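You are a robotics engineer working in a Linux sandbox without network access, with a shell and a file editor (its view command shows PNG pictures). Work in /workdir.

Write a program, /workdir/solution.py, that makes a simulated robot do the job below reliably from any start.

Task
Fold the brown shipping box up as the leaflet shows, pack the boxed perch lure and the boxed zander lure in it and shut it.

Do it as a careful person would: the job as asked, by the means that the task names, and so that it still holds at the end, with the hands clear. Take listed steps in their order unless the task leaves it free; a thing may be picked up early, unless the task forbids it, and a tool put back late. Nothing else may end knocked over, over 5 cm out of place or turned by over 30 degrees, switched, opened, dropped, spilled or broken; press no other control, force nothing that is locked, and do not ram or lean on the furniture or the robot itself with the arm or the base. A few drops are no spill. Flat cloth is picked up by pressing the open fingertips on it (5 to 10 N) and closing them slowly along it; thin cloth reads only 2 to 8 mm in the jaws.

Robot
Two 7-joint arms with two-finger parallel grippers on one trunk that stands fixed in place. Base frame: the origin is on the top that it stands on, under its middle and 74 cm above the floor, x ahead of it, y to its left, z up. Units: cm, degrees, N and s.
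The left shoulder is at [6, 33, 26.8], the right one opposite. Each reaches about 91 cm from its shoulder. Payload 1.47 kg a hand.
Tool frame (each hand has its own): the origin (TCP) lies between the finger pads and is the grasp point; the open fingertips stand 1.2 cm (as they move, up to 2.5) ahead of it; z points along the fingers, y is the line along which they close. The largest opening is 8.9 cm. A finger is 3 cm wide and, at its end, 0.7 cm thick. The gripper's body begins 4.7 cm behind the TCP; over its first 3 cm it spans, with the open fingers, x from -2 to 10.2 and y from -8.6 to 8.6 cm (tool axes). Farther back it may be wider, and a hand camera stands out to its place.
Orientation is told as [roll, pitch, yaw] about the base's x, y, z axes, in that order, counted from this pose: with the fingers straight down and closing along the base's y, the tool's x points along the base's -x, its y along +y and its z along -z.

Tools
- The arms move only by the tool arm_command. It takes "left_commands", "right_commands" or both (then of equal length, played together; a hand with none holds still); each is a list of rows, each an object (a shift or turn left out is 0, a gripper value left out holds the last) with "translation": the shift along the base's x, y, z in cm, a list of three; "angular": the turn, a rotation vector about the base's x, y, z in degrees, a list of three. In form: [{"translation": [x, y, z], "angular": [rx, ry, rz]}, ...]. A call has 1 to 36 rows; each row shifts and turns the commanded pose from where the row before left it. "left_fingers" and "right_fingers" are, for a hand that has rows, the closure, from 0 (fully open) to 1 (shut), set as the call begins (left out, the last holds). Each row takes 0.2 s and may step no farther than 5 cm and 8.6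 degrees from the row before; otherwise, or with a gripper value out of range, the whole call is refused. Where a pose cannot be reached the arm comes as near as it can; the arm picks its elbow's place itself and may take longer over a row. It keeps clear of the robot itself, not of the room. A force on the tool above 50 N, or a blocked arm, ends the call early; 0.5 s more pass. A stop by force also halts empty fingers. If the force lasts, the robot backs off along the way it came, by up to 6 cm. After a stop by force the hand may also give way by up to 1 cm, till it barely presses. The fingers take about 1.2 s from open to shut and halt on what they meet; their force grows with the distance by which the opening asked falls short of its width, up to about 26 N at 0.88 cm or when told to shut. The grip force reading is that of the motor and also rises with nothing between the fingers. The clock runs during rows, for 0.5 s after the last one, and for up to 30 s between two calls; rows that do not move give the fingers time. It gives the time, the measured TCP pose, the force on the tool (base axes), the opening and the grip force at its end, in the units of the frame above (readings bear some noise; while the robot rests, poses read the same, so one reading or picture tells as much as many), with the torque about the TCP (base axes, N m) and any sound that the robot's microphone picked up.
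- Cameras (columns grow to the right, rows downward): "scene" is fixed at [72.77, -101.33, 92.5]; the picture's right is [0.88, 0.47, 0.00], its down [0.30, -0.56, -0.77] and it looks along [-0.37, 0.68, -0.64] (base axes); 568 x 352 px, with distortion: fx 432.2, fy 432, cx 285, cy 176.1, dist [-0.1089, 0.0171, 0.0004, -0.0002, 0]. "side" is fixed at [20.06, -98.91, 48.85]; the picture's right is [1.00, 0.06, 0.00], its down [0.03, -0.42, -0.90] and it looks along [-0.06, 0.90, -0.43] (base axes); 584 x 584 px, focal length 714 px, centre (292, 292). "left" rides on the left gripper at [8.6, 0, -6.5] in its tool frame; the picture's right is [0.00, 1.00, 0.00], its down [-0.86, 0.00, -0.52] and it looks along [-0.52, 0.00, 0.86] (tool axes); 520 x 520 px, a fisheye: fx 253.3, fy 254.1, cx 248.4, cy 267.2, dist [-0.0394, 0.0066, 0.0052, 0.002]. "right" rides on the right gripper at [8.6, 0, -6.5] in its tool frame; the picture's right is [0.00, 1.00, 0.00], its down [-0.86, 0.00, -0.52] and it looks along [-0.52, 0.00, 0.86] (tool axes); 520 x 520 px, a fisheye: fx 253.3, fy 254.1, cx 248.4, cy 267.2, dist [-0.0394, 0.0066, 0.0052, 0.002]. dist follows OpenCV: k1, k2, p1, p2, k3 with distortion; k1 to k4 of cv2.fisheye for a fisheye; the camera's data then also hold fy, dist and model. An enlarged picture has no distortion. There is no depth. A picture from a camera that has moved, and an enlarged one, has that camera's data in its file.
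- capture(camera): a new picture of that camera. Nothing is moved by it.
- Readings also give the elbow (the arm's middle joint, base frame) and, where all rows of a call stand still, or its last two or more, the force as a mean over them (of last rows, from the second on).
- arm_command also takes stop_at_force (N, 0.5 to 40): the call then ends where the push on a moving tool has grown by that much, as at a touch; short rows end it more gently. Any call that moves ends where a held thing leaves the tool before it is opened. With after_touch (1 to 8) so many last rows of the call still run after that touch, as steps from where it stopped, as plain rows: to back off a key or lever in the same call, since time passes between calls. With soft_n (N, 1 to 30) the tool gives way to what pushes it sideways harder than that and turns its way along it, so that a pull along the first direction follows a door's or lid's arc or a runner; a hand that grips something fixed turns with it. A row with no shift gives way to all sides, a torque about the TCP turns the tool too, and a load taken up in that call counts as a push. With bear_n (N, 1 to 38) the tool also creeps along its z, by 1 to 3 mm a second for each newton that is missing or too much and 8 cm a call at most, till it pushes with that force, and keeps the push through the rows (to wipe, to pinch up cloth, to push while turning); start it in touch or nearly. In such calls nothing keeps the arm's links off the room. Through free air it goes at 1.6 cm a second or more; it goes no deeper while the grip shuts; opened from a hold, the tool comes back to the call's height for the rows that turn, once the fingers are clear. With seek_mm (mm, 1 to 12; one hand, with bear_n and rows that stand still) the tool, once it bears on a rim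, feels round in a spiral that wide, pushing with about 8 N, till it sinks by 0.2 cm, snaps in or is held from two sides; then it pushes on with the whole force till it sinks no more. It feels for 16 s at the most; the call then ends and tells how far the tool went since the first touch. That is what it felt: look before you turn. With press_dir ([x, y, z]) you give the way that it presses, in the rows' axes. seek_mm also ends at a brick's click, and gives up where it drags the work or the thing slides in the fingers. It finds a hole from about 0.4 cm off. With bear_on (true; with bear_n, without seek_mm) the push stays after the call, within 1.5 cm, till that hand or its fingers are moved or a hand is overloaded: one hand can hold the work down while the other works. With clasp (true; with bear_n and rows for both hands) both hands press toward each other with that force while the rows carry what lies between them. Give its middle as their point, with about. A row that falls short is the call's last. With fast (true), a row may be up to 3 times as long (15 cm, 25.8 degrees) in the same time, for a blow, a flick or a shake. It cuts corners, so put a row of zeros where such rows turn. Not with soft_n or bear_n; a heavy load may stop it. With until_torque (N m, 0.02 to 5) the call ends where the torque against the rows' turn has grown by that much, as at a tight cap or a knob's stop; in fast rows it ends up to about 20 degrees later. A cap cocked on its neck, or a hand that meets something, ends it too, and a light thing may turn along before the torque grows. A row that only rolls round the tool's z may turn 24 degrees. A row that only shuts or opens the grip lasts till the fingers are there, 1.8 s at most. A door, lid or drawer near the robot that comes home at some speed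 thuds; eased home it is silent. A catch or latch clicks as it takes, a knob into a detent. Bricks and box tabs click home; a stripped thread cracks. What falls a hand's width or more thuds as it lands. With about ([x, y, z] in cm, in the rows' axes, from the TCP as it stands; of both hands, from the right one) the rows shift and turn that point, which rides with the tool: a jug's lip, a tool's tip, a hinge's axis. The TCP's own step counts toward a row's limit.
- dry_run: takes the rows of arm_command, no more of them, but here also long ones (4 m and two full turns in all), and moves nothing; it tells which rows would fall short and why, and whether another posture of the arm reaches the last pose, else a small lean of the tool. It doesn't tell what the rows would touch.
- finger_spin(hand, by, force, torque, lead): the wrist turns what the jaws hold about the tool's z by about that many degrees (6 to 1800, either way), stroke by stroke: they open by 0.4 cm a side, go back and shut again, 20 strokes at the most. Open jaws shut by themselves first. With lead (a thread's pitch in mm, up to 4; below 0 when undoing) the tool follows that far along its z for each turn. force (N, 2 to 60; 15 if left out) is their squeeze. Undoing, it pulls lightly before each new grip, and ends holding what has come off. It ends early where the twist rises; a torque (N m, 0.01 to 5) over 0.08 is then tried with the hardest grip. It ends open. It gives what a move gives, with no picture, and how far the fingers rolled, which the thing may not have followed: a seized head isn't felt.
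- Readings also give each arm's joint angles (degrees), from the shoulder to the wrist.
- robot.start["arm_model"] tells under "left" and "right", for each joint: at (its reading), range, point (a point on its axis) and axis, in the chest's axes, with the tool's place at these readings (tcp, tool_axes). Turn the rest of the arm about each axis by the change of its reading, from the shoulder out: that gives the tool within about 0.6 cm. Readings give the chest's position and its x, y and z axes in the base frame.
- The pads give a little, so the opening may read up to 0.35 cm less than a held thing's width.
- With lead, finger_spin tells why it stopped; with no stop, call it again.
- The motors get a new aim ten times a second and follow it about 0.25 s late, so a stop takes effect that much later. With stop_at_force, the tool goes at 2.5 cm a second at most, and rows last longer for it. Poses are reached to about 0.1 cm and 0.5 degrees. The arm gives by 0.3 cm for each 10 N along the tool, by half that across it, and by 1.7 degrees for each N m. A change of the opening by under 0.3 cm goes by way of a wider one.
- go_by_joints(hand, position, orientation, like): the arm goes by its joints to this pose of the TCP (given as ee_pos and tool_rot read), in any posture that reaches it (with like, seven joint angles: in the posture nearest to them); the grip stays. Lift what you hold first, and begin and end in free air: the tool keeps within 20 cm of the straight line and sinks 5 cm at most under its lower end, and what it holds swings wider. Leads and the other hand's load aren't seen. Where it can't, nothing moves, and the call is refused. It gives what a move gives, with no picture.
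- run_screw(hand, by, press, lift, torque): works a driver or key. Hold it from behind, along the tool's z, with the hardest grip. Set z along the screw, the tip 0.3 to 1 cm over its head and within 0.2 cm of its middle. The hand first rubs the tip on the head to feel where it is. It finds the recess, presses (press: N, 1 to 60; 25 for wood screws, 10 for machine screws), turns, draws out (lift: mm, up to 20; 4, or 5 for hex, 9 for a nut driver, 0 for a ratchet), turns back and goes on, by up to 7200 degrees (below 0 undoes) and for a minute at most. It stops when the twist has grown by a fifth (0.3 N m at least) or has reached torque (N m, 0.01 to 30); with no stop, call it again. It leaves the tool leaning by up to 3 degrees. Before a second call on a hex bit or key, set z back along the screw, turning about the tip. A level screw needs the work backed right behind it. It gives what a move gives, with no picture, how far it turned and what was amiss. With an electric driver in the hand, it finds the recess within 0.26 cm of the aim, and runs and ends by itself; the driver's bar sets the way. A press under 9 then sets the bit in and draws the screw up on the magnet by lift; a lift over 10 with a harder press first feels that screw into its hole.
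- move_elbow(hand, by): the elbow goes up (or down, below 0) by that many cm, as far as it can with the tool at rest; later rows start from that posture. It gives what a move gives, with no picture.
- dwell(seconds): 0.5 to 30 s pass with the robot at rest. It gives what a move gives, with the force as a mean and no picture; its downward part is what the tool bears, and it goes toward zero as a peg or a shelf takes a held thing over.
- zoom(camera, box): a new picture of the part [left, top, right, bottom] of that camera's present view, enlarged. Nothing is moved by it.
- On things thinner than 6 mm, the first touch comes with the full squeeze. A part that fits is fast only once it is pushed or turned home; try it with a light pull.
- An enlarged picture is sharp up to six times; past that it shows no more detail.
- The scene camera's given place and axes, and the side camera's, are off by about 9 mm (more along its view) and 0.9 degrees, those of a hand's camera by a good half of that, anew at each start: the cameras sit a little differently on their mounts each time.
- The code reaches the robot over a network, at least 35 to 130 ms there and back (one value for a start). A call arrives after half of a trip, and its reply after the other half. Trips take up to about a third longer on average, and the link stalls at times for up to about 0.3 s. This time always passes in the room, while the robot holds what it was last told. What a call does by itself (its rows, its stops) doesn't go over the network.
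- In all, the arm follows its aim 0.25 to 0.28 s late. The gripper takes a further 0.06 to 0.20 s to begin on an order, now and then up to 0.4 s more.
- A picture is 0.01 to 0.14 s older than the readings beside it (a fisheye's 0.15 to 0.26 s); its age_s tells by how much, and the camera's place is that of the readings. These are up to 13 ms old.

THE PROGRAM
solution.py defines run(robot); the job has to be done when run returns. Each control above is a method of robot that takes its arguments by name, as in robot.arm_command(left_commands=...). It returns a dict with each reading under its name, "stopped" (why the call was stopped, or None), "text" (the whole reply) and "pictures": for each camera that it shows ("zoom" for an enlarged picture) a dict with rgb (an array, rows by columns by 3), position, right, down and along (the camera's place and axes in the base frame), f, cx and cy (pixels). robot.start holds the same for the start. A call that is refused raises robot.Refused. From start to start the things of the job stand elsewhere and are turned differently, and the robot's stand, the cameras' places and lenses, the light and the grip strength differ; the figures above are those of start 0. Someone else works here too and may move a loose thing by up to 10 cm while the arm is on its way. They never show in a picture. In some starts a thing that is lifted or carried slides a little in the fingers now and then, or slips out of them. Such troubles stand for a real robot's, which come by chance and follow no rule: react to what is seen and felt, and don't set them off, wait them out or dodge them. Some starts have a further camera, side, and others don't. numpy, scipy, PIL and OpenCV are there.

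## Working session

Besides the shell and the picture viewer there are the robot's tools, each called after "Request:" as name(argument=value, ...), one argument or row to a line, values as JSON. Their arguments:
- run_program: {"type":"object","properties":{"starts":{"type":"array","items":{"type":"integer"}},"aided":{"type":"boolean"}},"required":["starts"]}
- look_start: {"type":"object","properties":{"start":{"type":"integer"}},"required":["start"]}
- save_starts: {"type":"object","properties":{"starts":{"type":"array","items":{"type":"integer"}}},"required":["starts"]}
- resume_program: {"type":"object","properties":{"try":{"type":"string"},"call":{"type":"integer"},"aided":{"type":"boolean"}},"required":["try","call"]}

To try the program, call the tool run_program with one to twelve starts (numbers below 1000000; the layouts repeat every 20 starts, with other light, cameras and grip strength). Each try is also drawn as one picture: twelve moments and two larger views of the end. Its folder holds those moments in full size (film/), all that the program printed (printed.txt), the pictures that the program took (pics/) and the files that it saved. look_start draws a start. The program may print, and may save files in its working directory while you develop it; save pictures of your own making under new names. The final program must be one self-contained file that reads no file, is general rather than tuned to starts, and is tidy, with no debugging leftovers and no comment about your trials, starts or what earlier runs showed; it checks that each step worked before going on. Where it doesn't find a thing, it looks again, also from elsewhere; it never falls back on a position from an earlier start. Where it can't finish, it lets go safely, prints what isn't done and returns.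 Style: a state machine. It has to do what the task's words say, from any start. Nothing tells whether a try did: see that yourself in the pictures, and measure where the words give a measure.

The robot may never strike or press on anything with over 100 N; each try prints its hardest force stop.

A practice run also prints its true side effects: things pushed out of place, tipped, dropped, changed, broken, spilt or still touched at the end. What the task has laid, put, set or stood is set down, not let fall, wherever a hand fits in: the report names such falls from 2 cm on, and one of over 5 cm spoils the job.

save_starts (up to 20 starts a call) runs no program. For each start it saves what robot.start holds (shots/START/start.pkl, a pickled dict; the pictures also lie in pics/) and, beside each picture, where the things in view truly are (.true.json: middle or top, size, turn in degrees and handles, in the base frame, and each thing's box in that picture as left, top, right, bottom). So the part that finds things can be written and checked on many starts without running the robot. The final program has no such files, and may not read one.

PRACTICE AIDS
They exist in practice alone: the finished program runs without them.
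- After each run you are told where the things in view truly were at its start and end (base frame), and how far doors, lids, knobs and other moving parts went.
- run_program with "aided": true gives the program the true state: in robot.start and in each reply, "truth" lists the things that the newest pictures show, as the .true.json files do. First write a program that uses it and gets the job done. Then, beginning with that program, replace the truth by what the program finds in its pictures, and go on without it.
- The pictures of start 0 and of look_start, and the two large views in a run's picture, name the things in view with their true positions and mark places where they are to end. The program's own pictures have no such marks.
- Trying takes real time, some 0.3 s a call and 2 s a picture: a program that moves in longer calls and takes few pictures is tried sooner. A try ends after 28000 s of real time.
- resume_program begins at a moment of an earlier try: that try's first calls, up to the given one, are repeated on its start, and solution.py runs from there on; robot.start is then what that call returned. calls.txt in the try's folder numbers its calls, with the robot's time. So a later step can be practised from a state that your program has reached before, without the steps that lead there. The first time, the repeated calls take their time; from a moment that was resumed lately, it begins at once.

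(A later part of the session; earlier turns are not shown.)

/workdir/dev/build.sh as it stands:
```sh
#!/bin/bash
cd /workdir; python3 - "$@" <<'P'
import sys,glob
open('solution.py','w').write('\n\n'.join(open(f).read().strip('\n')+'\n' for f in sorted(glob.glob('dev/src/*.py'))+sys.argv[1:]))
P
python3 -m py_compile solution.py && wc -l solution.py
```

```bash
cd /workdir/dev/src; cat g*.py
```

```text
# ---------------------------------------------------------------- how each step is done
# A recipe tells a crew its poses in the axes of the thing worked on. It is rehearsed first and then played.

WORKER, HELPER = 'worker', 'helper'
WALL = 6.1
GRIP_DEPTH = 1.4
DRAG_SHARE = 0.7


def backed(pose, distance=12):
    return pose @ shift(-distance * Z)


def beside(hinge, out, tilt=0):
    """Poses of an upright finger with a corner of its tip `r` out from a hinge and `z` above the table."""
    return lambda r, z, lean=0, corner=-1: finger(hinge + r * out + z * Z, out, lean, corner, tilt)


def on_panel(angle, reach):
    """Where the underside of a folded panel is, `reach` from its hinge: (out, up)."""
    c, s = cos_sin(angle)
    return reach * c + 0.15 * s, 0.15 + reach * s - 0.15 * c


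def holding(x, y, camera, lean=np.zeros(3)):
    """A finger that holds the card down at (x, y); `lean` is a level vector as long as the hand's angle from upright."""
    point = vec(x, y, 0.3)
    return turn(np.cross(Z, unit(lean)), length(lean), point) @ finger(point, camera)


def lift_by_edge(crew, at, out, width, start, preload, slack):
    """Presses a fingertip against a panel's edge and takes it up along its arc till it is steep enough to be pushed."""
    r, rise = width * vec(*cos_sin(max(start, 0)))
    crew.lower(WORKER, at(r + 0.8, 0.6))
    crew.work(at(r + 0.8, -0.9), step=0.1, stop_at_force=2)
    table = -0.9 + crew.shortfall()[2]
    r -= 0.2
    for _ in range(5):
        crew.work(at(r, table - 0.03), step=0.2, rest=2)
        missing = preload - crew.push(out)
        if missing < 1.5:
            break
        r -= np.clip(missing / 25, 0.1, 0.5)
    radius, first = math.hypot(r, rise), math.atan2(rise, r)
    angles = np.degrees(first + np.r_[0.21:2.6:0.21, 2.85:radius:0.33] / radius)
    arc = [on_panel(angle, radius + slack * max(angle - 24, 0) / 32) for angle in angles[angles < 56]]
    crew.work(*[at(r, table - rise + z) for r, z in arc])


def crease(crew, panel, hinge, out, width, top, force, holder, tilt):
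    """Raises a panel and bends it on to `top` degrees; the card springs back by some two fifths of that."""
    at, start, reach = beside(hinge, out, tilt), crew.angle(panel), 0.7 * width
    crew.begin(at(width + 1.5, 10), backed(holder))
    crew.hold(holder, force)
    if start < 35:
        lift_by_edge(crew, at, out, width, start, preload=12, slack=0.25)
    else:
        crew.lower(WORKER, at(width + 0.5, reach))
    arc = [at(*on_panel(angle, reach), 8 * (angle - 90) / (top - 90)) for angle in np.linspace(90, top, 8)]
    crew.work(at(0.45 * width, reach + 0.1), at(0.25 * width, reach), *arc, step=0.6)
    crew.wait(4)
    crew.work(*arc[-2::-1], at(1, reach), at(2.5, 5), at(3, 12), step=1.5)
    crew.move({HELPER: [backed(holder)]})


def fold_ear(crew, u, v, holder, spin):
    """Sweeps an ear inward, then sets its side upright again."""
    def side(r, z):
        return beside(9.4 * u * X, u * X)(r, z) @ turn(Z, spin)

    def at(x, y, z=0.7):
        return finger(vec(u * x, v * (y + 0.63), z), u * X, tilt=-22 * u * v) @ turn(Z, spin)

    def behind(angle):
        along, inward = on_panel(angle, 4.3)
        return at(9.55 - inward - PAD, 6.3 + along)

    crew.begin(at(16.5, 9.5, 9), backed(holder))
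    crew.hold(holder, 22)
    crew.lower(WORKER, at(16.5, 9.5))
    crew.work(at(12, 10.2), at(10, 10.4), at(8.2, 9.9), at(6.8, 8.6), *map(behind, np.linspace(90, 154, 7)), step=1)
    crew.wait(4)
    crew.work(*map(behind, np.linspace(140, 80, 5)), at(4.5, 8.5, 9), side(2.5, 10), side(2.5, 4), step=1.4)
    crew.work(side(-0.3, 4), step=1, rest=6)
    crew.work(side(2, 4), side(3, 12), step=1.5)
    crew.move({HELPER: [backed(holder)]})


def fold_front(crew, u, holder):
    """Raises the front wall, rolls the inner wall over the ears and presses its tabs into their slots."""
    at = beside(vec(u, -6.65, 0), -Y)

    def rolling(angle):
        reach, lean = (np.interp(angle, (0, 45, 90, 120, 150), values) for values in ((4, 3.2, 4.2, 5, 5.75), (0, 0, 30, 27, 13)))
        c, s = cos_sin(angle)
        gap = 0.15 + PAD * abs(cos_sin(lean + angle - 90)[1])
        return at(-0.7 - reach * s + gap * c, 6.25 + reach * c + gap * s, lean, corner=0)

    crew.begin(at(14.3, 10), backed(holder))
    crew.hold(holder, 34)
    lift_by_edge(crew, at, -Y, 12.8, 0, preload=7.5, slack=0)
    crew.work(at(6.3, 9.8), at(4.5, 9.5), at(3, 10), at(0.1, 10), step=0.6, rest=2)
    crew.work(*map(rolling, np.linspace(0, 150, 21)), step=0.5, angle=4, rest=2)
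    crew.work(at(-2.4, 1.2, 10, 1), step=0.3, angle=3)
    crew.work(at(-1.4, 0.8, 3, 1), at(-1.1, 0.8, 0, 1), at(-0.8, 0.9, 0, 1), at(0.1, 1.2, 0, 1), step=0.1, rest=3)
    crew.work(at(-1.4, 1.6, 0, 1), at(-2.2, 2.5, 6, 1), at(-2.2, 7.5, 6, 1), at(-1.15, 7.5, corner=0), step=1)
    crew.work(at(-1.15, 5.7, corner=0), step=0.15, rest=4)
    crew.work(at(-1.15, 8, corner=0), at(2, 12))
    crew.move({HELPER: [backed(holder)]})


def raise_back(crew, u, holder):
    """Takes the lid by a wing and swings it up with the back wall; the wing pivots a little between the pads."""
    start = max(crew.angle('back wall'), 0)

    def at(angle, back=0):
        pinch = apply(turn(X, angle, vec(0, 6.65, 0.15)), vec((8.97 * u, 18.9, 3.3)))[0]
        return backed(finger(pinch, -Y, 0.75 * angle - 20), back - 1.8)

    crew.begin(at(start, 11), backed(holder), opening=2.6)
    crew.hold(holder, 22)
    crew.lower(WORKER, at(start))
    crew.work(at(start), opening=0, rest=3)
    crew.work(*map(at, np.linspace(start, 88, 22)))
    crew.wait(4)
    crew.work(*map(at, np.linspace(88, 52, 8)))
    crew.work(at(52), opening=2.6, rest=3)
    crew.work(at(52, 12))
    crew.move({HELPER: [backed(holder)]})


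def shut_lid(crew, tilt):
    """One hand backs the front wall while the other brings the lid over; the first then tucks the flap in and presses."""
    def front(y, z, lean):
        return finger(vec(0, y, z), -Y, lean, corner=-1, tilt=-0.4 * tilt, opening=3)

    def under(wall, lid, lean, reach=3.8):
        y, z = WALL * vec(*cos_sin(wall)) + on_panel(wall + lid, reach)
        return finger(vec(0, 6.65 + y, z), Y, lean, corner=-1, tilt=tilt)

    def over(lid):
        return under(90, lid, max(28 - 0.4 * lid, 0))

    def on_flap(lid, flap, reach, gap=0):
        y, z = 12.25 * vec(*cos_sin(90 + lid)) + on_panel(90 + lid + flap, reach)
        return front(6.65 + y - gap, WALL + z, 5)

    low, flap = min(crew.angle('back wall'), 45) - 11, crew.angle('flap')
    crew.begin(shift(vec(0, 3, 10)) @ under(low, 0, 42, 14), front(-8.5, 12, 25), opening=0, helper_opening=3)
    crew.lower(HELPER, front(-8, 4.8, 25))
    crew.move({HELPER: [front(-6.85, 4.8, 25)]}, step=0.5)
    crew.work(under(low, 0, 42, 14), under(low + 2, 0, 42, 10.5), step=1.5)
    crew.work(under(45, 0, 42, 10.5), under(55, 0, 42, 9.5), under(65, 0, 42, 7), under(75, 1, 38, 4.5),
              under(83, 2, 33), under(90, 3, 28), step=0.8, rest=2)
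    crew.work(*map(over, np.linspace(6, 60, 17)), step=0.3, rest=8)
    crew.move({HELPER: [front(-10, 5.5, 22), front(-10, 11, 12), on_flap(60, flap - 15, 4.2, 1), on_flap(60, flap, 4.2)]},
              step=1.5, angle=5, rest=2)
    tuck = [(60, 88, 4.1), (60, 98, 3.9), (60, 110, 3.7), (63, 110, 3.5), (66, 109, 3.3), (70, 106, 3), (73, 103, 2.7)]
    crew.move({WORKER: [over(lid) for lid, _, _ in tuck] + [over(77)], HELPER: [on_flap(*each) for each in tuck]}, step=0.2, rest=2)
    crew.move({HELPER: [front(-6.6, 7.6, 8), front(-6.6, 12.5, 8), front(-4.4, 12.5, 8)]}, step=1)
    crew.move({HELPER: [front(-4.4, 9, 8)]}, step=0.4, rest=2)
    crew.work(shift(vec(0, 2, 6)) @ over(77), shift(vec(0, 4, 10)) @ over(77), step=1)
    crew.move({HELPER: [front(-4.4, 6.3, 8)]}, step=0.2)
    crew.wait(4)
    crew.move({HELPER: [front(-4.4, 7.3, 8)]}, step=0.2)
    crew.move({HELPER: [front(-6, 16, 8)]}, step=1.5)


def case_grip(way, slant):
    """The grip across a case's middle, with the camera one `way` along it and the hand slanting along it."""
    return finger(vec(0, 0, CASE[2] - GRIP_DEPTH + abs(slant) / 55), way * X, slant, opening=CASE[1])


def pick_case(crew, way, slant):
    grip = case_grip(way, slant)
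    crew.begin(backed(grip, 9), opening=6.8)
    crew.lower(WORKER, grip)
    crew.work(grip, opening=0, rest=3)
    crew.work(backed(grip, 5), step=1)


def put_case(crew, way, edge, lean, slant=0):
    """Sets a case down on its back edge, the hand leaning clear of the front wall or of the case before it."""
    def at(y, z, lean=lean):
        return shift(vec(0, y, z)) @ turn(X, -lean) @ shift(-CASE[1] / 2 * Y) @ case_grip(way, slant)

    ahead = 0.4 * (edge > 3)
    crew.begin(at(edge - ahead, 9, 0), opening=None)
    crew.work(at(edge - ahead, 7.5), angle=4)
    crew.lower(WORKER, at(edge - ahead, 1.4))
    crew.work(at(edge, 0.9), at(edge, -0.3), step=0.1, stop_at_force=2)
    down = at(edge, -0.3 + crew.shortfall()[2])
    crew.work(down, opening=CASE[1] + 0.8, rest=4)
    crew.work(backed(down, 3), step=0.5)
    crew.work(backed(down, 8), at(0, 14, 0))


def slide_box(crew, grip, way):
    """Takes the box by a raised wall and slides it over the table through the poses of `way`."""
    crew.begin(backed(grip, 9), opening=3.6)
    crew.lower(WORKER, grip)
    crew.work(grip, opening=0, rest=4)
    crew.work(*way @ grip, step=1.6, angle=6, rest=2)
    crew.work(way[-1] @ grip, opening=3.6, rest=3)
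    crew.work(way[-1] @ backed(grip, 11))


def drag_blank(crew, press, offset):
    """Draws the flat blank along under a fingertip, which gains on it as it goes."""
    end = shift(offset / DRAG_SHARE) @ press
    crew.begin(backed(press))
    crew.lower(WORKER, backed(press, 0.9))
    crew.work(backed(press, 0.9), rest=6, bear_n=8, bear_on=True)
    crew.stands_on(end)
    crew.work(end, step=0.6, bear_n=8)
    crew.work(backed(end, 16))


def stand_by(crew, pose, helper=None):
    crew.begin(*[pose, helper][:1 + (helper is not None)], opening=WIDEST, helper_opening=WIDEST)


@dataclass
class Step:
    """A step, the recipes that can do it, the angles that it should leave and the limits that it is checked by."""
    name: str
    recipes: list
    leaves: dict = field(default_factory=dict)
    limits: dict = field(default_factory=dict)
    lure: str = None
    hands: tuple = tuple(SIDE)


def sideways_creases(u, y, **details):
    """Ways to crease a panel at the box's side, with the hands leaning apart or alike to suit where the arms come from."""
    ways = [(holding(-5 * u, y, -u * X, -10 * u * X), 0)]
    for v in (1, -1):
        ways += [(holding(-2.5 * u, y, -v * Y, 14 * v * Y), 15 * u * v), (holding(-4.2 * u, y, -v * Y, -14 * v * Y), 15 * u * v),
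                 (holding(-4.2 * u, y, -v * Y, 14 * v * Y), 0)]
    return [partial(crease, out=u * X, holder=holder, tilt=tilt, **details) for holder, tilt in ways]


def side_step(side, u):
    panel = f'{side} side'
    recipes = sideways_creases(u, 0, panel=panel, hinge=9.4 * u * X, width=WALL, top=158, force=22)
    return Step(f'raise the {panel}', recipes, {panel: 88, **{f'{side} {end} ear': -24 for end in ALONG}}, {panel: (78, 105)})


def ear_step(side, end):
    panel, u, v = f'{side} {end} ear', ACROSS[side], ALONG[end]
    ways = [(holding(-5 * u, 0, -u * X, -10 * u * X), 0), (holding(-5.3 * u, -1.3 * v, -u * X, vec(-2 * u, 12 * v, 0)), 0),
            (holding(-3 * u, -10.5 * v, v * Y), 180), (holding(3 * u, -10.5 * v, -v * Y, -14 * v * Y), 180)]
    recipes = [partial(fold_ear, u=u, v=v, holder=holder, spin=spin) for holder, spin in ways]
    return Step(f'fold the {panel} in', recipes, {panel: 87}, {panel: (75, 105)})


def front_step():
    recipes = [partial(fold_front, u=u, holder=holder) for u in (1, -1)
               for holder in (holding(-1.5 * u, 3.2, Y, vec(-8 * u, 12, 0)), holding(-u, 4, -u * X, 20 * Y))]
    return Step('fold the front wall', recipes, {'front wall': 90, 'wall top': 86, 'inner wall': 94},
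                {'front wall': (82, 98), 'inner wall': (80, 105)})


def wing_step(side, u):
    panel = f'{side} wing'
    recipes = sideways_creases(u, 20, panel=panel, hinge=vec(8.97 * u, 20.85, 0), width=5.28, top=162, force=26)
    return Step(f'crease the {panel}', recipes, {panel: 92}, {panel: (82, 110)})


def flap_step():
    recipes = [partial(crease, panel='flap', hinge=vec(-2 * u, 25.05, 0), out=Y, width=5.25, top=138, force=30, holder=holder, tilt=0)
               for u in (1, -1) for holder in (holding(0.5 * u, 16.5, u * X, -18 * Y), holding(0, 16.5, -Y, -22 * Y))]
    return Step('crease the flap', recipes, {'flap': 77}, {'flap': (60, 110)})


def back_step():
    recipes = [partial(raise_back, u=u, holder=holder) for u in (1, -1)
               for holder in (holding(-3 * u, -2, -Y, vec(-6 * u, -6, 0)), holding(-3 * u, -2, Y, -8 * Y), holding(-3.5 * u, -2, Y, vec(-2 * u, 10, 0)))]
    return Step('raise the back wall', recipes, {'back wall': 39}, {'back wall': (28, 100)})


def pack_step(lure, edge, lean):
    return Step(f'pack the {lure} lure', [partial(put_case, way=way, edge=edge, lean=lean) for way in (1, -1)], lure=lure)


def stages():
    """The job's stages in their order; the steps within a stage may come in any order."""
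    return [[side_step(side, u) for side, u in ACROSS.items()],
            [ear_step(side, end) for side in ACROSS for end in ALONG],
            [front_step()],
            [*(wing_step(side, u) for side, u in ACROSS.items()), flap_step()],
            [back_step()],
            [pack_step('perch', 0.2, 20)],
            [pack_step('zander', 5.5, 15)],
            [Step('shut the lid', [partial(shut_lid, tilt=tilt) for tilt in (0, 20, -20)],
                  {'back wall': 90, 'lid': 90, 'flap': 90}, {'lid': (84, 98), 'back wall': (82, 98)})]]
```

```bash
cd /workdir/dev/src; cat h*.py
```

```text
# ---------------------------------------------------------------- planning

ENOUGH = 0.7


class Rehearsal:
    """A crew that only notes the poses that a recipe goes through and the spots that need the table under them."""

    def __init__(self, thing):
        self.thing, self.moments, self.spots = thing, [], []

    def angle(self, panel):
        return self.thing.angles.get(panel, 0)

    def begin(self, *poses, opening=0, helper_opening=0):
        self.moments, self.openings = [np.array(poses)], (opening, helper_opening if len(poses) > 1 else WIDEST)

    def move(self, ways, **_):
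        self.moments += side_by_side([ways.get(role, [pose]) for role, pose in zip((WORKER, HELPER), self.moments[-1])])

    def work(self, *poses, opening=None, **options):
        return self.move({WORKER: poses}, opening=None if opening is None else {WORKER: opening}, **options)

    def lower(self, role, pose):
        if self.move({role: [pose]}, step=1, stop_at_force=6):
            raise Setback('a hand met something on its way down')

    def hold(self, pose, force):
        self.lower(HELPER, backed(pose, 0.9))
        self.move({HELPER: [backed(pose, 0.9)]}, rest=8, bear_n=force, bear_on=True, press_dir=[0, 0, -1])
        self.stands_on(pose)

    def stands_on(self, pose):
        self.spots.append(position(backed(pose, -tip_ahead(0))))

    def wait(self, seconds):
        pass

    def push(self, direction):
        return np.inf

    def shortfall(self):
        return np.zeros(3)


def rehearse(recipe, thing):
    rehearsal = Rehearsal(thing)
    recipe(rehearsal)
    rehearsal.moments = thinned(filled_in(rehearsal.moments * (1 + (len(rehearsal.moments) == 1)), 2, 6), 2, 6)
    return rehearsal


@dataclass
class Plan:
    """A recipe with its hands (worker first) and, for each, the posture, pose and opening to begin with."""
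    recipe: object
    hands: tuple
    joints: tuple
    poses: tuple
    openings: tuple
    score: float


class Planner:
    """Finds hands and postures for a recipe, and places where the box leaves room for the next steps."""
    STYLES = vec((0, 1), (18, 1), (36, 1), (12, -1), (36, -1))

    def __init__(self, hands, room):
        self.hands, self.room = hands, room
        self.posts = np.minimum(stand_distance(MAP), stand_distance(MAP + 10 * Z))
        self.failed = []
        self.places, self.known = None, {}

    def lay_grid(self, yaw):
        """The places that the box may be brought to; what is found out about them is kept."""
        self.places, self.known = block(range(3, 46, 3), range(-27, 28, 3), yaw + np.arange(0, 360, 10)), {}

    def arm_room(self, hand, joints, picking=False):
        balls = arm_balls(hand, joints)
        return np.min([joint_room(joints), own_room(balls), self.room.clearance(balls, picking)], 0), balls

    def support(self, poses, spots):
        return (-on_map(self.room.off_table, apply(poses, vec(*spots))) - 2).min(-1) if spots else np.full(poses.shape[:-2], 9.)

    def parking(self, hand):
        """Postures out of the way, with the camera on the middle of the table."""
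        poses = np.array([finger(vec(x, y * SIDE[hand], z), unit(vec(ahead, SIDE[hand], 0)))
                          for x, y, z, ahead in ((36, 29, 26, 0.5), (36, 33, 33, -1), (44, 32, 33, 0.5), (30, 33, 52, 0.5))])
        joints = np.concatenate([joints_for(hand, poses, swivel, 1) for swivel in (15, 40)])
        return joints[self.arm_room(hand, joints)[0] > 0]

    def cast(self, recipes, thing, workers=tuple(SIDE), needed=0.):
        """The best plan for the recipes with the thing where it lies, or None; earlier recipes are preferred."""
        best = None
        for rank, recipe in enumerate(recipes):
            rehearsal = rehearse(recipe, thing)
            ways = (thing.pose @ rehearsal.moments).swapaxes(0, 1)
            if best and best.score > 5 or self.support(thing.pose, rehearsal.spots) < needed:
                continue
            for worker in workers:
                hands = (worker, OTHER[worker])
                second = self.tracks(hands[1], ways[1] if len(ways) > 1 else None, False, needed)
                first = self.tracks(worker, ways[0], thing.shape is CARD, needed) if second else []
                for (joints, balls, merit), (others, other_balls, other_merit) in itertools.product(first, second):
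                    room = mutual_room(balls, other_balls, len(ways) > 1).min()
                    score = min(room, 3) + merit + other_merit - 0.1 * rank
                    if room > needed and (best is None or score > best.score):
                        poses = (ways[0, 0], ways[1, 0] if len(ways) > 1 else tool_pose(hands[1], others))
                        best = Plan(recipe, hands, (joints, others), poses, rehearsal.openings, score)
        return best

    def plan(self, step, box, needed=0.):
        return self.cast(step.recipes, box, step.hands, needed) if self.suits(step, box, box.place) else None

    def tracks(self, hand, way, picking, needed):
        """The first postures from which a hand gets through a way (or stands by), each with its balls along it and a merit."""
        joints = self.parking(hand) if way is None else postures(hand, way[0])
        joints = joints[self.arm_room(hand, joints)[0] > needed]
        if not len(joints):
            return []
        joints = joints[:, None] if way is None else follow(hand, joints, way)
        room, balls = self.arm_room(hand, joints, picking)
        room, first = np.minimum(room, wrist_room(joints)).min(1), joints[:, 0]
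        merit = np.minimum(room, 3) - 2 * (first[:, 5] < 0) - length(first - self.hands.joints(hand)) / 200
        return list(zip(first[room > needed], balls[room > needed], merit[room > needed]))

    def sweep(self, hand, way, poses):
        """Roughly, for each style of posture and each pose of the box: the room that an arm has on a way, and its balls."""
        style, pose = np.indices((len(self.STYLES), len(poses))).reshape(2, -1)
        room, live = np.where(self.STYLES[style, 1] > 0, 3, 1.2), np.arange(len(pose))
        balls, before = np.zeros((len(pose), len(way), len(BALLS), 3), np.float32), np.full((len(pose), 7), np.nan)
        for n, tool in enumerate(way):
            if n and np.allclose(tool, way[n - 1]):
                balls[live, n] = balls[live, n - 1]
                continue
            joints = joints_for(hand, poses[pose[live]] @ tool, *self.STYLES[style[live]].T)
            steady = ~(np.abs(joints - before[live]) > 90).any(1)
            before[live], room[live] = joints, np.min([room[live], joint_room(joints) * steady, wrist_room(joints)], 0)
            live = live[room[live] > ENOUGH]
            own, balls[live, n] = self.arm_room(hand, before[live])
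            room[live] = np.minimum(room[live], own)
            live = live[room[live] > ENOUGH]
        return room.reshape(len(self.STYLES), -1), balls.reshape(len(self.STYLES), len(poses), *balls.shape[1:])

    def estimate(self, name, recipes, box, numbers, workers=tuple(SIDE)):
        """Roughly, the room (up to 3 cm) that the best of the recipes leaves with the box at these places of the grid."""
        known = self.known.setdefault((name, *workers), np.full(len(self.places), np.nan))
        new = numbers[np.isnan(known[numbers])]
        best, poses = np.full(len(new), ENOUGH), placed(self.places[new])
        for recipe, worker in itertools.product(recipes if len(new) else [], workers):
            rehearsal = rehearse(recipe, box)
            ways = thinned(rehearsal.moments, 7, 25).swapaxes(0, 1)
            room, live, balls = self.support(poses, rehearsal.spots)[None], np.arange(len(new)), None
            for hand, way in list(zip((worker, OTHER[worker]), ways))[::-1]:
                hopeful = (room.max(0) > best[live]) & (best[live] < 2)
                room, live, others = room[:, hopeful], live[hopeful], None if balls is None else balls[:, hopeful]
                if not len(live):
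                    break
                own, balls = self.sweep(hand, way, poses[live])
                room = np.minimum(room[:, None], own)
                if others is not None:
                    a, b, n = np.nonzero(room > best[live])
                    room[a, b, n] = np.minimum(room[a, b, n], mutual_room(others[a, n], balls[b, n], True).min(-1))
                room = room.max(0)
            best[live] = np.maximum(best[live], room.max(0))
        known[new] = best * (best > ENOUGH)
        return known[numbers]

    def box_room(self, box, places):
        """How clear the box is of everything at each place, and how far its flat parts reach under the robot's feet."""
        local, poses = box.shape.surface(box.angles, 3.5)[0], placed(places)
        points, now = apply(poses, local), apply(box.pose, local)
        posts = on_map(self.posts, points)
        room = np.minimum(on_map(np.minimum(self.room.tall, self.room.low), points) - 1.5, np.where(local[:, 2] > 1, posts - 2, 9))
        lowest, highest = np.minimum((-20, self.room.span[0]), now.min(0)[:2]), np.maximum((99, self.room.span[1]), now.max(0)[:2])
        room = np.minimum(room, np.minimum(points[..., :2] - lowest, highest - points[..., :2]).min(2)).min(1)
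        return np.minimum(room, self.support(poses, [(0, 7, 0), (-3, -2, 0), (3, -2, 0)]) - 1), np.maximum(0.5 - posts.min(1), 0)

    def suits(self, step, box, places):
        """Whether at each place the panels that the step raises are free of the robot's feet, and it has not failed there twice."""
        before, after = (BLANK.surface(angles, 3.5)[0] for angles in (box.angles, {**box.angles, **step.leaves}))
        raised = np.concatenate([before, after])[np.tile(length(after - before) > 1, 2)]
        free = on_map(self.posts, apply(placed(places), raised)).min(-1, initial=9) > 1
        near = [(length((places - place)[..., :2]) < 4) & (np.abs(wrap((places - place)[..., 2])) < 15)
                for name, place in self.failed if name == step.name]
        return free & (np.sum(near, 0) < 2)

    def gains(self, stages, box, numbers):
        """For these places of the grid, how many of the next steps seem to fit there, with a little extra for spare room."""
        gain, live = np.zeros(len(numbers)), np.arange(len(numbers))
        for stage in stages:
            rooms = np.zeros((len(stage), len(live)))
            for room, step in zip(rooms, stage):
                suited = self.suits(step, box, self.places[numbers[live]])
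                room[suited] = self.estimate(step.name, step.recipes, box, numbers[live[suited]], step.hands)
            gain[live] += ((rooms > 0) * (0.7 + 0.1 * rooms)).sum(0)
            live = live[(rooms > 0).all(0)]
            box = box.changed(**{panel: angle for step in stage for panel, angle in step.leaves.items()})
            if not len(live):
                break
        return gain

    def relocation(self, stages, box):
        """A plan that takes the box toward a better place for the next steps, and the place where it leaves it."""
        grips = {panel: [finger(vec(x, y, 3.1), way * along) for way in (1, -1)] for panel, x, y, along in
                 (('inner wall', 0, -6.3, X), ('right side', 9.4, 0, Y), ('left side', -9.4, 0, Y)) if 75 < box.angles.get(panel, 0) < 105}
        if not grips and np.abs(wrap(self.places[:, 2] - box.place[2])).min() > 2:
            self.lay_grid(box.place[2])
        places = self.places
        start = np.argmin(length(wrap(places - box.place)))
        room, under = self.box_room(box, places)
        passable = room > min(room[start], 0) - 0.3
        if grips:
            passable[passable] = np.max([self.estimate(panel, [partial(stand_by, pose=grip) for grip in poses], box, np.flatnonzero(passable))
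                                         for panel, poses in grips.items()], 0) > 0
        else:
            passable &= places[:, 2] == places[start, 2]
        toll = 1 + np.maximum(3 - room, 0) ** 2 / 2 + under
        passable[start] = True
        costs, _ = cheapest_ways(places, np.where(passable, toll, np.inf), start)
        goals = np.flatnonzero(np.isfinite(costs) & (room > 0) & (length(wrap(places - box.place)) > 1))
        gains = self.gains(stages, box, goals)
        for goal in goals[np.argsort(0.006 * costs[goals] + 0.3 * under[goals] - gains - 100 * (gains > 0))][:min(40, (gains > 0).sum())]:
            if not any(self.plan(step, box.changed(places[goal]), 0.5) for step in stages[0]):
                continue
            for _ in range(4):
                costs, before = cheapest_ways(places, np.where(passable, toll, np.inf), start)
                if not np.isfinite(costs[goal]):
                    break
                way = [goal]
                while way[0] != start and before[way[0]] != start:
                    way.insert(0, before[way[0]])
                for count in sorted({math.ceil(min(len(way), 99 if grips else 4) * share) for share in (1, 0.8, 0.6, 0.45, 0.3, 0.15)})[::-1]:
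                    plan = self.cast(self.shoves(box, places[way[:count]], grips), box)
                    if plan:
                        return plan, places[way[count - 1]]
                passable[way[0]] = way[0] == start
        raise Stuck('there is no place for the box where the arms can do the next step')

    @staticmethod
    def shoves(box, places, grips):
        """The recipes that take the box through these places."""
        way = np.linalg.inv(box.pose) @ placed(places)
        if grips:
            return [partial(slide_box, grip=grip, way=way) for poses in grips.values() for grip in poses]
        offset = position(way[-1])
        return [partial(drag_blank, press=finger(vec(x, y, 0.3) - offset * (1 / DRAG_SHARE - 1) / 2, out), offset=offset)
                for x, y in ((0, 0), (0, 10), (0, -10), (9, 0), (-9, 0), (0, 19)) for out in (X, Y, -X, -Y)]


def cheapest_ways(places, toll, start):
    """Dijkstra's search over a grid of places that wraps round in yaw; a toll per place weighs the way through it."""
    shape = [len(np.unique(axis)) for axis in places.T]
    numbers = np.pad(np.arange(len(places)).reshape(shape), ((1, 1), (1, 1), (0, 0)), mode='edge')
    here = np.arange(len(places))
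    pairs = np.unique(np.concatenate([np.column_stack([here, np.roll(numbers, step, (0, 1, 2))[1:-1, 1:-1].ravel()])
                                      for step in itertools.product((-1, 0, 1), repeat=3)]), axis=0)
    a, b = pairs[np.isfinite(toll[pairs]).all(1) & (pairs[:, 0] != pairs[:, 1])].T
    weights = length(wrap(places[a] - places[b]) * (1, 1, 0.2)) * (toll[a] + toll[b]) / 2
    return dijkstra(sparse.csr_matrix((weights, (a, b)), (len(places),) * 2), indices=start, return_predecessors=True)
```

```bash
cd /workdir/dev/src; cat i*.py; cat ../hook.py; cat ../dry.py
```

```text
# ---------------------------------------------------------------- the job

class Crew(Rehearsal):
    """Plays a recipe with the robot's hands."""

    def __init__(self, job, plan, thing):
        super().__init__(thing)
        self.job, self.hands = job, job.hands
        self.hand = dict(zip((WORKER, HELPER), plan.hands))

    def begin(self, *poses, **openings):
        self.move({role: [pose] for role, pose in zip(self.hand, poses)}, step=1.5)

    def move(self, ways, opening=None, **options):
        self.asked = next(iter(ways.values()))[-1]
        return self.hands.move({self.hand[role]: self.thing.pose @ np.array(way) for role, way in ways.items()},
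                               opening={self.hand[role]: width for role, width in (opening or {}).items()}, **options)

    def hold(self, pose, force):
        super().hold(pose, force)
        if self.hands.force(self.hand[HELPER])[2] < force / 2:
            raise Setback('the holding finger found nothing to bear on')
        self.job.confirm(self.thing, self.hand[WORKER])

    def wait(self, seconds):
        self.hands.wait(seconds)

    def push(self, direction):
        return self.hands.force(self.hand[WORKER]) @ self.thing.pose[:3, :3] @ direction

    def shortfall(self):
        return position(np.linalg.inv(self.thing.pose) @ self.hands.aim[self.hand[WORKER]]) - position(self.asked)


TABLE = Thing('table', BOARD, np.zeros(3))
SURVEY = [((33, 19, 29), (1, 0, 0), 0), ((30, 15, 29), (-0.9, -0.44, 0), -28)]


class Job:
    """The state machine: each state is a method that returns the next one."""

    def __init__(self, robot):
        self.hands = Hands(robot)
        self.room = Room(self.hands)
        self.eyes = Eyes(self.hands, self.room)
        self.planner = Planner(self.hands, self.room)
        self.stages, self.step, self.plan = stages(), None, None
        self.box = self.board = None
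        self.lures, self.packed, self.carrier = {}, set(), None
        self.tries = Counter()

    def run(self):
        state = self.survey
        while state:
            try:
                state = state()
            except Setback as setback:
                print(f'Setback: {setback}.')
                state = self.recover
            except Stuck as reason:
                print(f'Cannot go on: {reason}.')
                state = self.finish

    def count(self, what, limit):
        self.tries[what] += 1
        if self.tries[what] > limit:
            raise Stuck(f'too many tries to {what}')

    def is_done(self, step):
        if step.lure:
            return step.lure in self.packed
        return all(low <= self.box.angles.get(panel, 0) <= high for panel, (low, high) in step.limits.items())

    def left_to_do(self):
        stages = [[step for step in stage if not (self.box and self.is_done(step))] for stage in self.stages]
        return [stage for stage in stages if stage]

    # ------------------------------------------------------------ states

    def survey(self):
        """Looks the table over with both hands and finds the blank, the board, the leaflet and the table's edge."""
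        self.count('survey the table', 3)
        pictures = []
        for point, out, lean in SURVEY:
            left, right = (finger(vec(*point) * (1, side, 1), unit(vec(*out) * (1, side, 1)), lean) for side in (1, -1))
            self.approach(self.planner.cast([partial(stand_by, pose=left, helper=right)], TABLE, ['left']))
            pictures += self.eyes.look()
        self.eyes.learn_table_colour(pictures)
        box = self.eyes.search(Thing('box', BLANK), pictures)
        if box is None or self.eyes.quality(box, pictures)[0] < 0.5:
            raise Setback('the blank was not found')
        self.box = self.eyes.fit(box, pictures, reaches=(0.7, 0.4, 0.4, 0.3), learn=True)
        self.board = self.eyes.search(Thing('box', BOARD), pictures, ~self.box.footprint(1))
        chart(self.room, self.eyes, pictures, self.box, self.board)
        self.planner.lay_grid(self.box.place[2])
        return self.choose

    def choose(self):
        """Picks the next step that can be done with the box where it is."""
        stages = self.left_to_do()
        if not stages:
            return self.finish
        first = stages[0][0]
        if first.lure and first.lure not in self.lures:
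            self.step = first
            return self.find_lure
        options = [(self.planner.plan(step, self.box), step) for step in stages[0]]
        self.plan, self.step = max(options, key=lambda option: option[0].score if option[0] else -np.inf)
        if self.plan is None:
            return self.relocate
        return self.pick if self.step.lure else self.fold

    def relocate(self):
        self.count('move the box', 30)
        self.step = None
        plan, place = self.planner.relocation(self.left_to_do(), self.box)
        self.play(plan, self.box)
        self.box.place = place
        self.track(self.box, self.eyes.look())
        return self.choose

    def fold(self):
        self.count(self.step.name, 6)
        self.play(self.plan, self.box)
        self.box.angles.update(self.step.leaves)
        return self.inspect

    def inspect(self):
        pictures = self.eyes.look()
        self.track(self.box, pictures)
        self.box = self.eyes.measure(self.box, pictures, self.step.limits)
        if self.is_done(self.step):
            print(f'Done: {self.step.name}.')
        else:
            print(f'Not done yet: {self.step.name}.')
            self.planner.failed.append((self.step.name, self.box.place))
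        return self.choose

    def find_lure(self):
        """Looks at the board from one side after another till the lure shows."""
        name = self.step.lure
        self.count(f'find the {name} lure', 8)
        self.view(self.board, self.tries[f'find the {name} lure'])
        pictures = self.eyes.look()
        lure = self.eyes.search(Thing(name, CARD, level=BOARD_TOP), pictures)
        if lure is None or self.eyes.quality(lure, pictures)[0] < 0.4:
            return self.find_lure
        for slant in (0, 20, -20):
            picks = [partial(pick_case, way=way, slant=slant) for way in (1, -1)]
            self.step.hands = [hand for hand in SIDE if self.planner.cast(picks, lure, [hand], 0.5)]
            if self.step.hands:
                self.step.recipes = [partial(recipe, slant=slant) for recipe in self.step.recipes]
                self.lures[name] = lure, picks
                return self.choose
        raise Stuck(f'no hand reaches the {name} lure')

    def pick(self):
        self.count(self.step.name, 8)
        hand, (lure, picks) = self.plan.hands[0], self.lures.pop(self.step.lure)
        self.play(self.planner.cast(picks, lure, [hand]), lure)
        if abs(self.hands.opening(hand) - CASE[1]) > 0.6:
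            raise Setback('the lure is not in the hand')
        self.carrier = hand
        return self.put

    def put(self):
        self.play(self.planner.cast(self.step.recipes, self.box, [self.carrier]), self.box)
        self.carrier = None
        self.eyes.look()
        self.packed.add(self.step.lure)
        return self.choose

    def recover(self):
        """Lets go, lifts the hands and looks at the box anew."""
        self.count('recover', 25)
        self.withdraw()
        if self.box is None:
            return self.survey
        self.track(self.box, self.eyes.look())
        return self.inspect if self.step and not self.step.lure else self.choose

    def finish(self):
        try:
            self.withdraw()
        except Setback as setback:
            print(f'The hands could not be lifted: {setback}.')
        left = [step.name for stage in self.left_to_do() for step in stage]
        print(f'Not done: {"; ".join(left)}.' if left else 'The box is folded, packed and shut.')

    # ------------------------------------------------------------ what the states share

    def withdraw(self):
        self.hands.wait(0.5)
        for hand in SIDE:
            pose = self.hands.aim[hand] = self.hands.pose(hand)
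            if 0.15 < self.hands.opening(hand) < 1.5:
                self.hands.open({hand: 3})
            if pose[2, 3] < 16:
                self.hands.move({hand: [shift((17 - pose[2, 3]) * Z) @ pose]}, step=1.2)

    def view(self, thing, number):
        """Brings a hand's camera over a thing, from another side for each `number`."""
        for turned in (0, 40, -40, 80, -80, 120, -120, 160):
            outs = [turn(Z, 100 * number + turned + side)[:3, 0] for side in (0, 180)]
            plan = self.planner.cast([partial(stand_by, pose=finger(d * out + 19 * Z, out)) for out in outs for d in (2, 7)], thing, needed=0.5)
            if plan:
                return self.approach(plan)
        raise Setback('no hand can be brought to look there')

    def track(self, thing, pictures):
        """Finds the thing again, near its last place or else anywhere."""
        found = self.eyes.fit(thing, pictures)
        if self.eyes.quality(found, pictures)[0] < 0.4:
            found = self.eyes.search(thing, pictures)
            if found is None or self.eyes.quality(found, pictures)[0] < 0.4:
                raise Setback(f'the {thing.name} was not found')
        thing.place = found.place

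    def confirm(self, thing, *cameras):
        """Takes a last look before a thing is touched."""
        before = thing.place
        self.track(thing, self.eyes.look(*cameras))
        if length(wrap(thing.place - before) * (1, 1, 0.3)) > 2:
            raise Setback(f'the {thing.name} has moved')

    def play(self, plan, thing):
        self.approach(plan)
        self.confirm(thing)
        plan.recipe(Crew(self, plan, thing))

    def approach(self, plan):
        """Takes both hands to where a plan begins, one after the other, parking them first if they are in each other's way."""
        if plan is None:
            raise Setback('the arms cannot reach there')
        widths = {hand: width for hand, width in zip(plan.hands, plan.openings) if width is not None}
        goals = [(hand, joints, pose) for hand, joints, pose in zip(plan.hands, plan.joints, plan.poses)]
        parks = [(hand, joints, None) for hand in SIDE if hand != self.carrier for joints in self.planner.parking(hand)[::2]]
        detours = [[]] + [[park] for park in parks] + [[a, b] for a, b in itertools.permutations(parks, 2) if a[0] != b[0]]
        for detour, order in itertools.product(detours, (goals, goals[::-1])):
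            at, legs = {hand: self.hands.joints(hand) for hand in SIDE}, []
            for n, (hand, joints, pose) in enumerate(detour + order):
                clearance = partial(self.clearance, hand, at[OTHER[hand]])
                if np.abs(joints - at[hand]).max() < 1.5:
                    continue
                if n <= len(detour) and mutual_room(arm_balls(hand, joints), arm_balls(OTHER[hand], at[OTHER[hand]]), False) < 0:
                    break
                waypoints = route(at[hand], joints, clearance)
                if waypoints is None:
                    break
                legs.append((hand, waypoints, pose))
                at[hand] = joints
            else:
                self.hands.open({hand: min(width, self.hands.opening(hand)) for hand, width in widths.items()})
                for leg in legs:
                    travel(self.hands, *leg)
                return self.hands.open(widths)
        raise Setback('no free way was found for the arms')

    def clearance(self, hand, other_joints, joints):
        """How clear an arm on its way is of the room, the table, the other arm and the box."""
        room, balls = self.planner.arm_room(hand, joints)
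        low, radius = balls[..., WRIST_AND_HAND, :], RADIUS[WRIST_AND_HAND]
        if hand == self.carrier:
            low = np.concatenate([low, apply(tool_pose(hand, joints), vec((5.5, 0, 2), (-5.5, 0, 2)))], -2)
            radius = np.r_[radius, 2, 2]
        gaps = low[..., 2] - 3.5
        if self.box:
            gaps = np.minimum(gaps, cKDTree(apply(self.box.pose, BLANK.surface(self.box.angles)[0])).query(low)[0] - 1)
        return np.stack([room, (gaps - radius).min(-1), mutual_room(balls, arm_balls(OTHER[hand], other_joints), False)], -1)


def run(robot):
    Job(robot).run()
import pickle, time, os
np.set_printoptions(precision=1, suppress=True, linewidth=200)
CHEAT = True
NAMES = {'lid flap': 'flap', 'right lid wing': 'right wing', 'left lid wing': 'left wing'}
def short(n): return n if n in ('lid', 'flap') else ''.join(w[0] for w in n.split())
class Spy:
    def __init__(s, robot):
        s.r, s.start, s.Refused, s.truth, s.n, s.job, s.clock = robot, robot.start, robot.Refused, {}, 0, None, 0
        s.log = open('log.txt', 'w'); s.note(robot.start); s.looks = 0; s.fresh = set()
    def note(s, r):
        s.clock = r.get('clock', s.clock)
        for t in r.get('truth') or []:
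            n = t['name'].replace('brown shipping box ', ''); s.truth[NAMES.get(n, n)] = t
    def say(s, *a): print(f'{s.n:3d} {s.clock:5.0f}', *a, file=s.log, flush=True)
    def angles(s): return {n: t['now'] for n, t in s.truth.items() if 'now' in t}
    def place(s, n='brown shipping box'): t = s.truth[n]; return vec(*t['centre'][:2], t['yaw'])
    def __getattr__(s, tool):
        def call(**k):
            try: r = getattr(s.r, tool)(**k)
            except s.Refused as e: s.n += 1; s.say(tool, 'REFUSED', e); raise
            s.n += 1; s.note(r)
            if tool in ('arm_command', 'go_by_joints', 'dwell'):
                hs = [h for h in SIDE if h + '_commands' in k or k.get('hand') == h or tool == 'dwell']; out = ''
                frame = np.linalg.inv(s.frame) if hasattr(s, 'frame') else np.eye(4)
                for h in SIDE:
                    F = frame[:3, :3] @ vec(*r[h + '_force']); pose = shift(vec(*r[h + '_ee_pos']))
                    pose[:3, :3] = Rotation.from_euler('xyz', r[h + '_tool_rot'], degrees=True).as_matrix(); o = float(np.clip(r[h + '_opening'], 0, 8.9))
                    tip = position(frame @ backed(pose @ FINGERS_DOWN, -tip_ahead(o)))
                    if h in hs and tool != 'dwell' or length(F) > 2.5: out += f' {h[0]}{"*" * (h in hs)} tip{tip} F{F} o{o:.1f}'
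                    if tool == 'go_by_joints' and h in hs: out += f' q{np.round(r[h + "_joint angles"]).astype(int)} dq{np.abs(vec(*r[h + "_joint angles"]) - k["like"]).max():.0f}'
                extra = [l for l in r['text'].split('\n') if not l.startswith(('left_', 'right_', 'chest', 'clock', 'truth')) and len(l) < 400 and l.strip()]
                s.say(tool[:3], *[f'{a}={k[a]}' for a in ('stop_at_force', 'bear_n') if a in k], out, r.get('heard') or '', *extra[:3] * (bool(r['stopped']) or 'reach' in r['text']))
            if tool == 'dry_run' and 'fall short' in r['text']: s.say('dry_run', r['text'][:500])
            return r
        return call
def watched(robot):
    spy = Spy(robot); job = spy.job = Job(spy); look, measure, play, track = job.eyes.look, job.eyes.measure, job.play, job.track
    def state():
        return f'{spy.place()} ' + ' '.join(f'{short(n)}={a:.0f}' for n, a in sorted(spy.angles().items()) if abs(a) > 1.5) if 'brown shipping box' in spy.truth else ''
    def my_look(*cameras):
        P = look(*cameras); spy.looks += 1
        shots = [(p.hand, {k: (cv2.imencode('.png', np.asarray(v))[1] if k == 'rgb' else v) for k, v in p.shot.items()}) for p in P]
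        pickle.dump(dict(shots=shots, reading={k: v for k, v in job.hands.reading.items() if k != 'pictures'}, truth=dict(spy.truth), errors=dict(job.eyes.errors), colour=job.eyes.table_colour,
                         box=job.box and (job.box.place, dict(job.box.angles)), step=job.step and job.step.name, call=spy.n), open(f'look{spy.looks:03d}.pkl', 'wb'))
        spy.say(f'look{spy.looks}', state()); return P
    def my_measure(thing, P, panels):
        got = measure(thing, P, panels); true = spy.angles()
        line = 'measure ' + ' '.join(f'{short(n)} {got.angles[n]:.0f}/{true.get(n, np.nan):.0f}' for n in panels); spy.say(line); print('   ', line, '|', state())
        return got.changed(**{n: a for n, a in true.items() if n in panels}) if CHEAT else got
    def my_track(thing, P):
        before = thing.place
        try: track(thing, P)
        finally:
            n = 'brown shipping box' if thing.shape is BLANK else f'boxed {thing.name} lure'
            if n in spy.truth:
                e = wrap(thing.place - spy.place(n)); e[2] = e[2] if thing.shape is BLANK else (e[2] + 90) % 180 - 90
                spy.say('track', thing.name, 'moved', wrap(thing.place - before), 'error', e, 'quality %.2f %d' % job.eyes.quality(thing, P), 'BIG' * bool(length(e[:2]) > .35 or abs(e[2]) > 1.6))
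    def my_play(plan, thing):
        if plan:
            f = getattr(plan.recipe, 'func', plan.recipe).__name__; kw = getattr(plan.recipe, 'keywords', {})
            rank = [i for i, r in enumerate(job.step.recipes) if r is plan.recipe] if job.step else ''
            line = f'PLAY {f} {job.step.name if job.step else ""} {rank} {plan.hands[0]} {"".join("!" if j[5] < 0 else "." for j in plan.joints)} at {thing.place} score {plan.score:.1f} cpu {time.process_time():.0f}'
            spy.say(line); print(spy.n, line); spy.frame = thing.pose
        play(plan, thing)
    job.eyes.look, job.eyes.measure, job.play, job.track = my_look, my_measure, my_play, my_track
    global print
    plain = print
    def print(*a, **k):
        plain(*a, **k)
        if 'file' not in k and str(a[0]).startswith(('Setback', 'Not', 'Cannot')): spy.say(*a)
    return spy, job
LIMIT = 3
def run(robot):
    spy, job = watched(robot); count = job.count
    def limited(what, limit):
        if job.tries['recover'] + len(job.planner.failed) >= LIMIT: raise Stuck('dev limit')
        count(what, limit)
    job.count = limited
    job.run(); job.eyes.look()
"""kinematic dry run of the whole job with oracle eyes"""
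import os; os.environ['OMP_NUM_THREADS']=os.environ['OPENBLAS_NUM_THREADS']='1'
from offline import *
np.set_printoptions(precision=1,suppress=True,linewidth=160)
class Kin:
    class Refused(Exception): pass
    def __init__(s,n):
        s.start=pickle.load(open(f'/workdir/shots/{n}/start.pkl','rb')); s.q={h:vec(*s.start[h+'_joint angles']) for h in SIDE}
        s.cmd={h:tool_pose(h,s.q[h]) for h in SIDE}; s.o={h:8.9 for h in SIDE}; s.f={h:0 for h in SIDE}; s.t=0; s.job=None; s.worst={}; s.start=s.reply(); s.calls=0
    def reply(s,text=''):
        r={'stopped':None,'text':text,'clock':s.t}
        for h in SIDE:
            r[h+'_ee_pos']=position(s.cmd[h]); r[h+'_tool_rot']=Rotation.from_matrix((s.cmd[h]@FINGERS_DOWN)[:3,:3]).as_euler('xyz',degrees=True)
            r[h+'_joint angles']=s.q[h]; r[h+'_opening']=s.o[h]; r[h+'_force']=[0,0,s.f[h]]
        return r
    def watch(s,together):
        b={h:arm_balls(h,s.q[h]) for h in SIDE}
        v={'mutual':mutual_room(b['left'],b['right'],together)}
        for k,f in(('own',lambda h:own_room(b[h])),('room',lambda h:s.job.room.clearance(b[h],True)),('joint',lambda h:joint_room(s.q[h]))): v[k]=min(f(h) for h in SIDE)
        for k in v:
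            if s.t>15 and v[k]<s.worst.get(k,(9,))[0]: s.worst[k]=(round(float(v[k]),1),s.job.step.name if s.job.step else '-',together)
    def arm_command(s,**k):
        rows={h:k[h+'_commands'] for h in SIDE if h+'_commands' in k}; s.calls+=1
        for h in rows:
            s.f[h]=k.get('bear_n',0)
            if h+'_fingers' in k:
                w=8.9*(1-k[h+'_fingers']); s.o[h]=4.7 if w==0 and abs(s.o[h]-6.8)<.01 else w
        n=len(next(iter(rows.values()))); assert 0<n<=36
        for i in range(n):
            for h in rows:
                t,a=vec(*rows[h][i]['translation']),vec(*rows[h][i].get('angular',[0,0,0])); assert length(t)<=5 and length(a)<=8.6
                if length(t)+length(a)==0: continue
                s.cmd[h]=moved(s.cmd[h],t,a); q=follow(h,s.q[h][None],[s.cmd[h]])[0,0]
                if q[0]==180 or joint_room(q)<-1.5: print('   SHORT',h,s.q[h],q,t,a,i,n); s.cmd[h]=tool_pose(h,s.q[h]); return s.reply('out of reach')
                s.q[h]=q
            s.t+=max(.2,length(t)/2.5 if 'stop_at_force' in k else 0)
            if i%3==0: s.watch(True)
        s.t+=.7; return s.reply()
    def go_by_joints(s,hand,position,orientation,like):
        pose=shift(vec(*position)); pose[:3,:3]=Rotation.from_euler('xyz',orientation,degrees=True).as_matrix(); s.cmd[hand]=pose@FINGERS_DOWN; s.calls+=1
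        q=follow(hand,vec(*like)[None],[s.cmd[hand]])[0,0]; s.t+=1+abs(q-s.q[hand]).max()/60
        for s.q[hand] in np.linspace(s.q[hand],q,12): s.watch(False)
        s.f[hand]=0; return s.reply()
    def dwell(s,seconds): s.t+=seconds; s.calls+=1; return s.reply()
def dry(n):
    R=Kin(n); job=R.job=Job(R); M=pickle.load(open(f'/workdir/tmp/room{n}.pkl','rb')); T=survey.truth(n); e=job.eyes; pics=[0]
    def look(*c): R.t+=.5; pics[0]+=len(c) or 2; return []
    def search(thing,P,allowed=True):
        if thing.shape is CARD: t=T[f'boxed {thing.name} lure']; return thing.changed(vec(*t['centre'][:2],t['yaw']))
        if thing.shape is BOARD: t=T['order board']; return thing.changed(vec(*t['centre'][:2],t['yaw']))
        return thing.changed(M['box'])
    def chart(room,eyes,P,box,board):
        room.off_table=signed_distance(M['table']); room.tall=signed_distance(M['tall']); room.low=signed_distance(board.footprint()); room.widen(apply(board.pose,BOARD.outlines[0])[:,1],4.5); room.widen(-65*np.sign(board.place[1]),0)
    e.look=look; e.search=search; e.learn_table_colour=lambda P:0; e.fit=e.measure=lambda t,*a,**k:t; e.quality=lambda *a:(1,100); S.chart=chart
    play=job.play; t0=time.process_time(); log=[]
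    def logged(plan,thing):
        if plan: 
            f=getattr(plan.recipe,'func',plan.recipe).__name__
            log.append((f"{f.split('_')[0].upper()}" if f in('slide_box','drag_blank') else ''.join(w[0] for w in job.step.name.split()[2:]) if f!='pick_case' else 'pick')+':'+plan.hands[0][0]+'!'*int(sum(j[5]<0 for j in plan.joints)))
        play(plan,thing)
    job.play=logged; rel=job.relocate
    def relocate():
        r=rel(); log[-1]+=str(tuple(np.round(wrap(job.box.place)).astype(int).tolist())).replace(' ',''); return r
    job.relocate=relocate
    S.print=lambda *a:None if str(a[0]).startswith('Done') else log.append('<<'+str(a[0])+'>>')
    job.run()
    print(n,f'cpu {time.process_time()-t0:.0f}s robot {R.t:.0f}s calls {R.calls} pics {pics[0]}',' '.join(log),'\n    ',{k:v for k,v in R.worst.items() if v[0]<-.3},flush=True)
    return job
if __name__=='__main__':
    for n in map(int,sys.argv[1:]): dry(n)
```

```bash
cd /workdir; dev/build.sh dev/hook.py
```

```text
1798 solution.py
```

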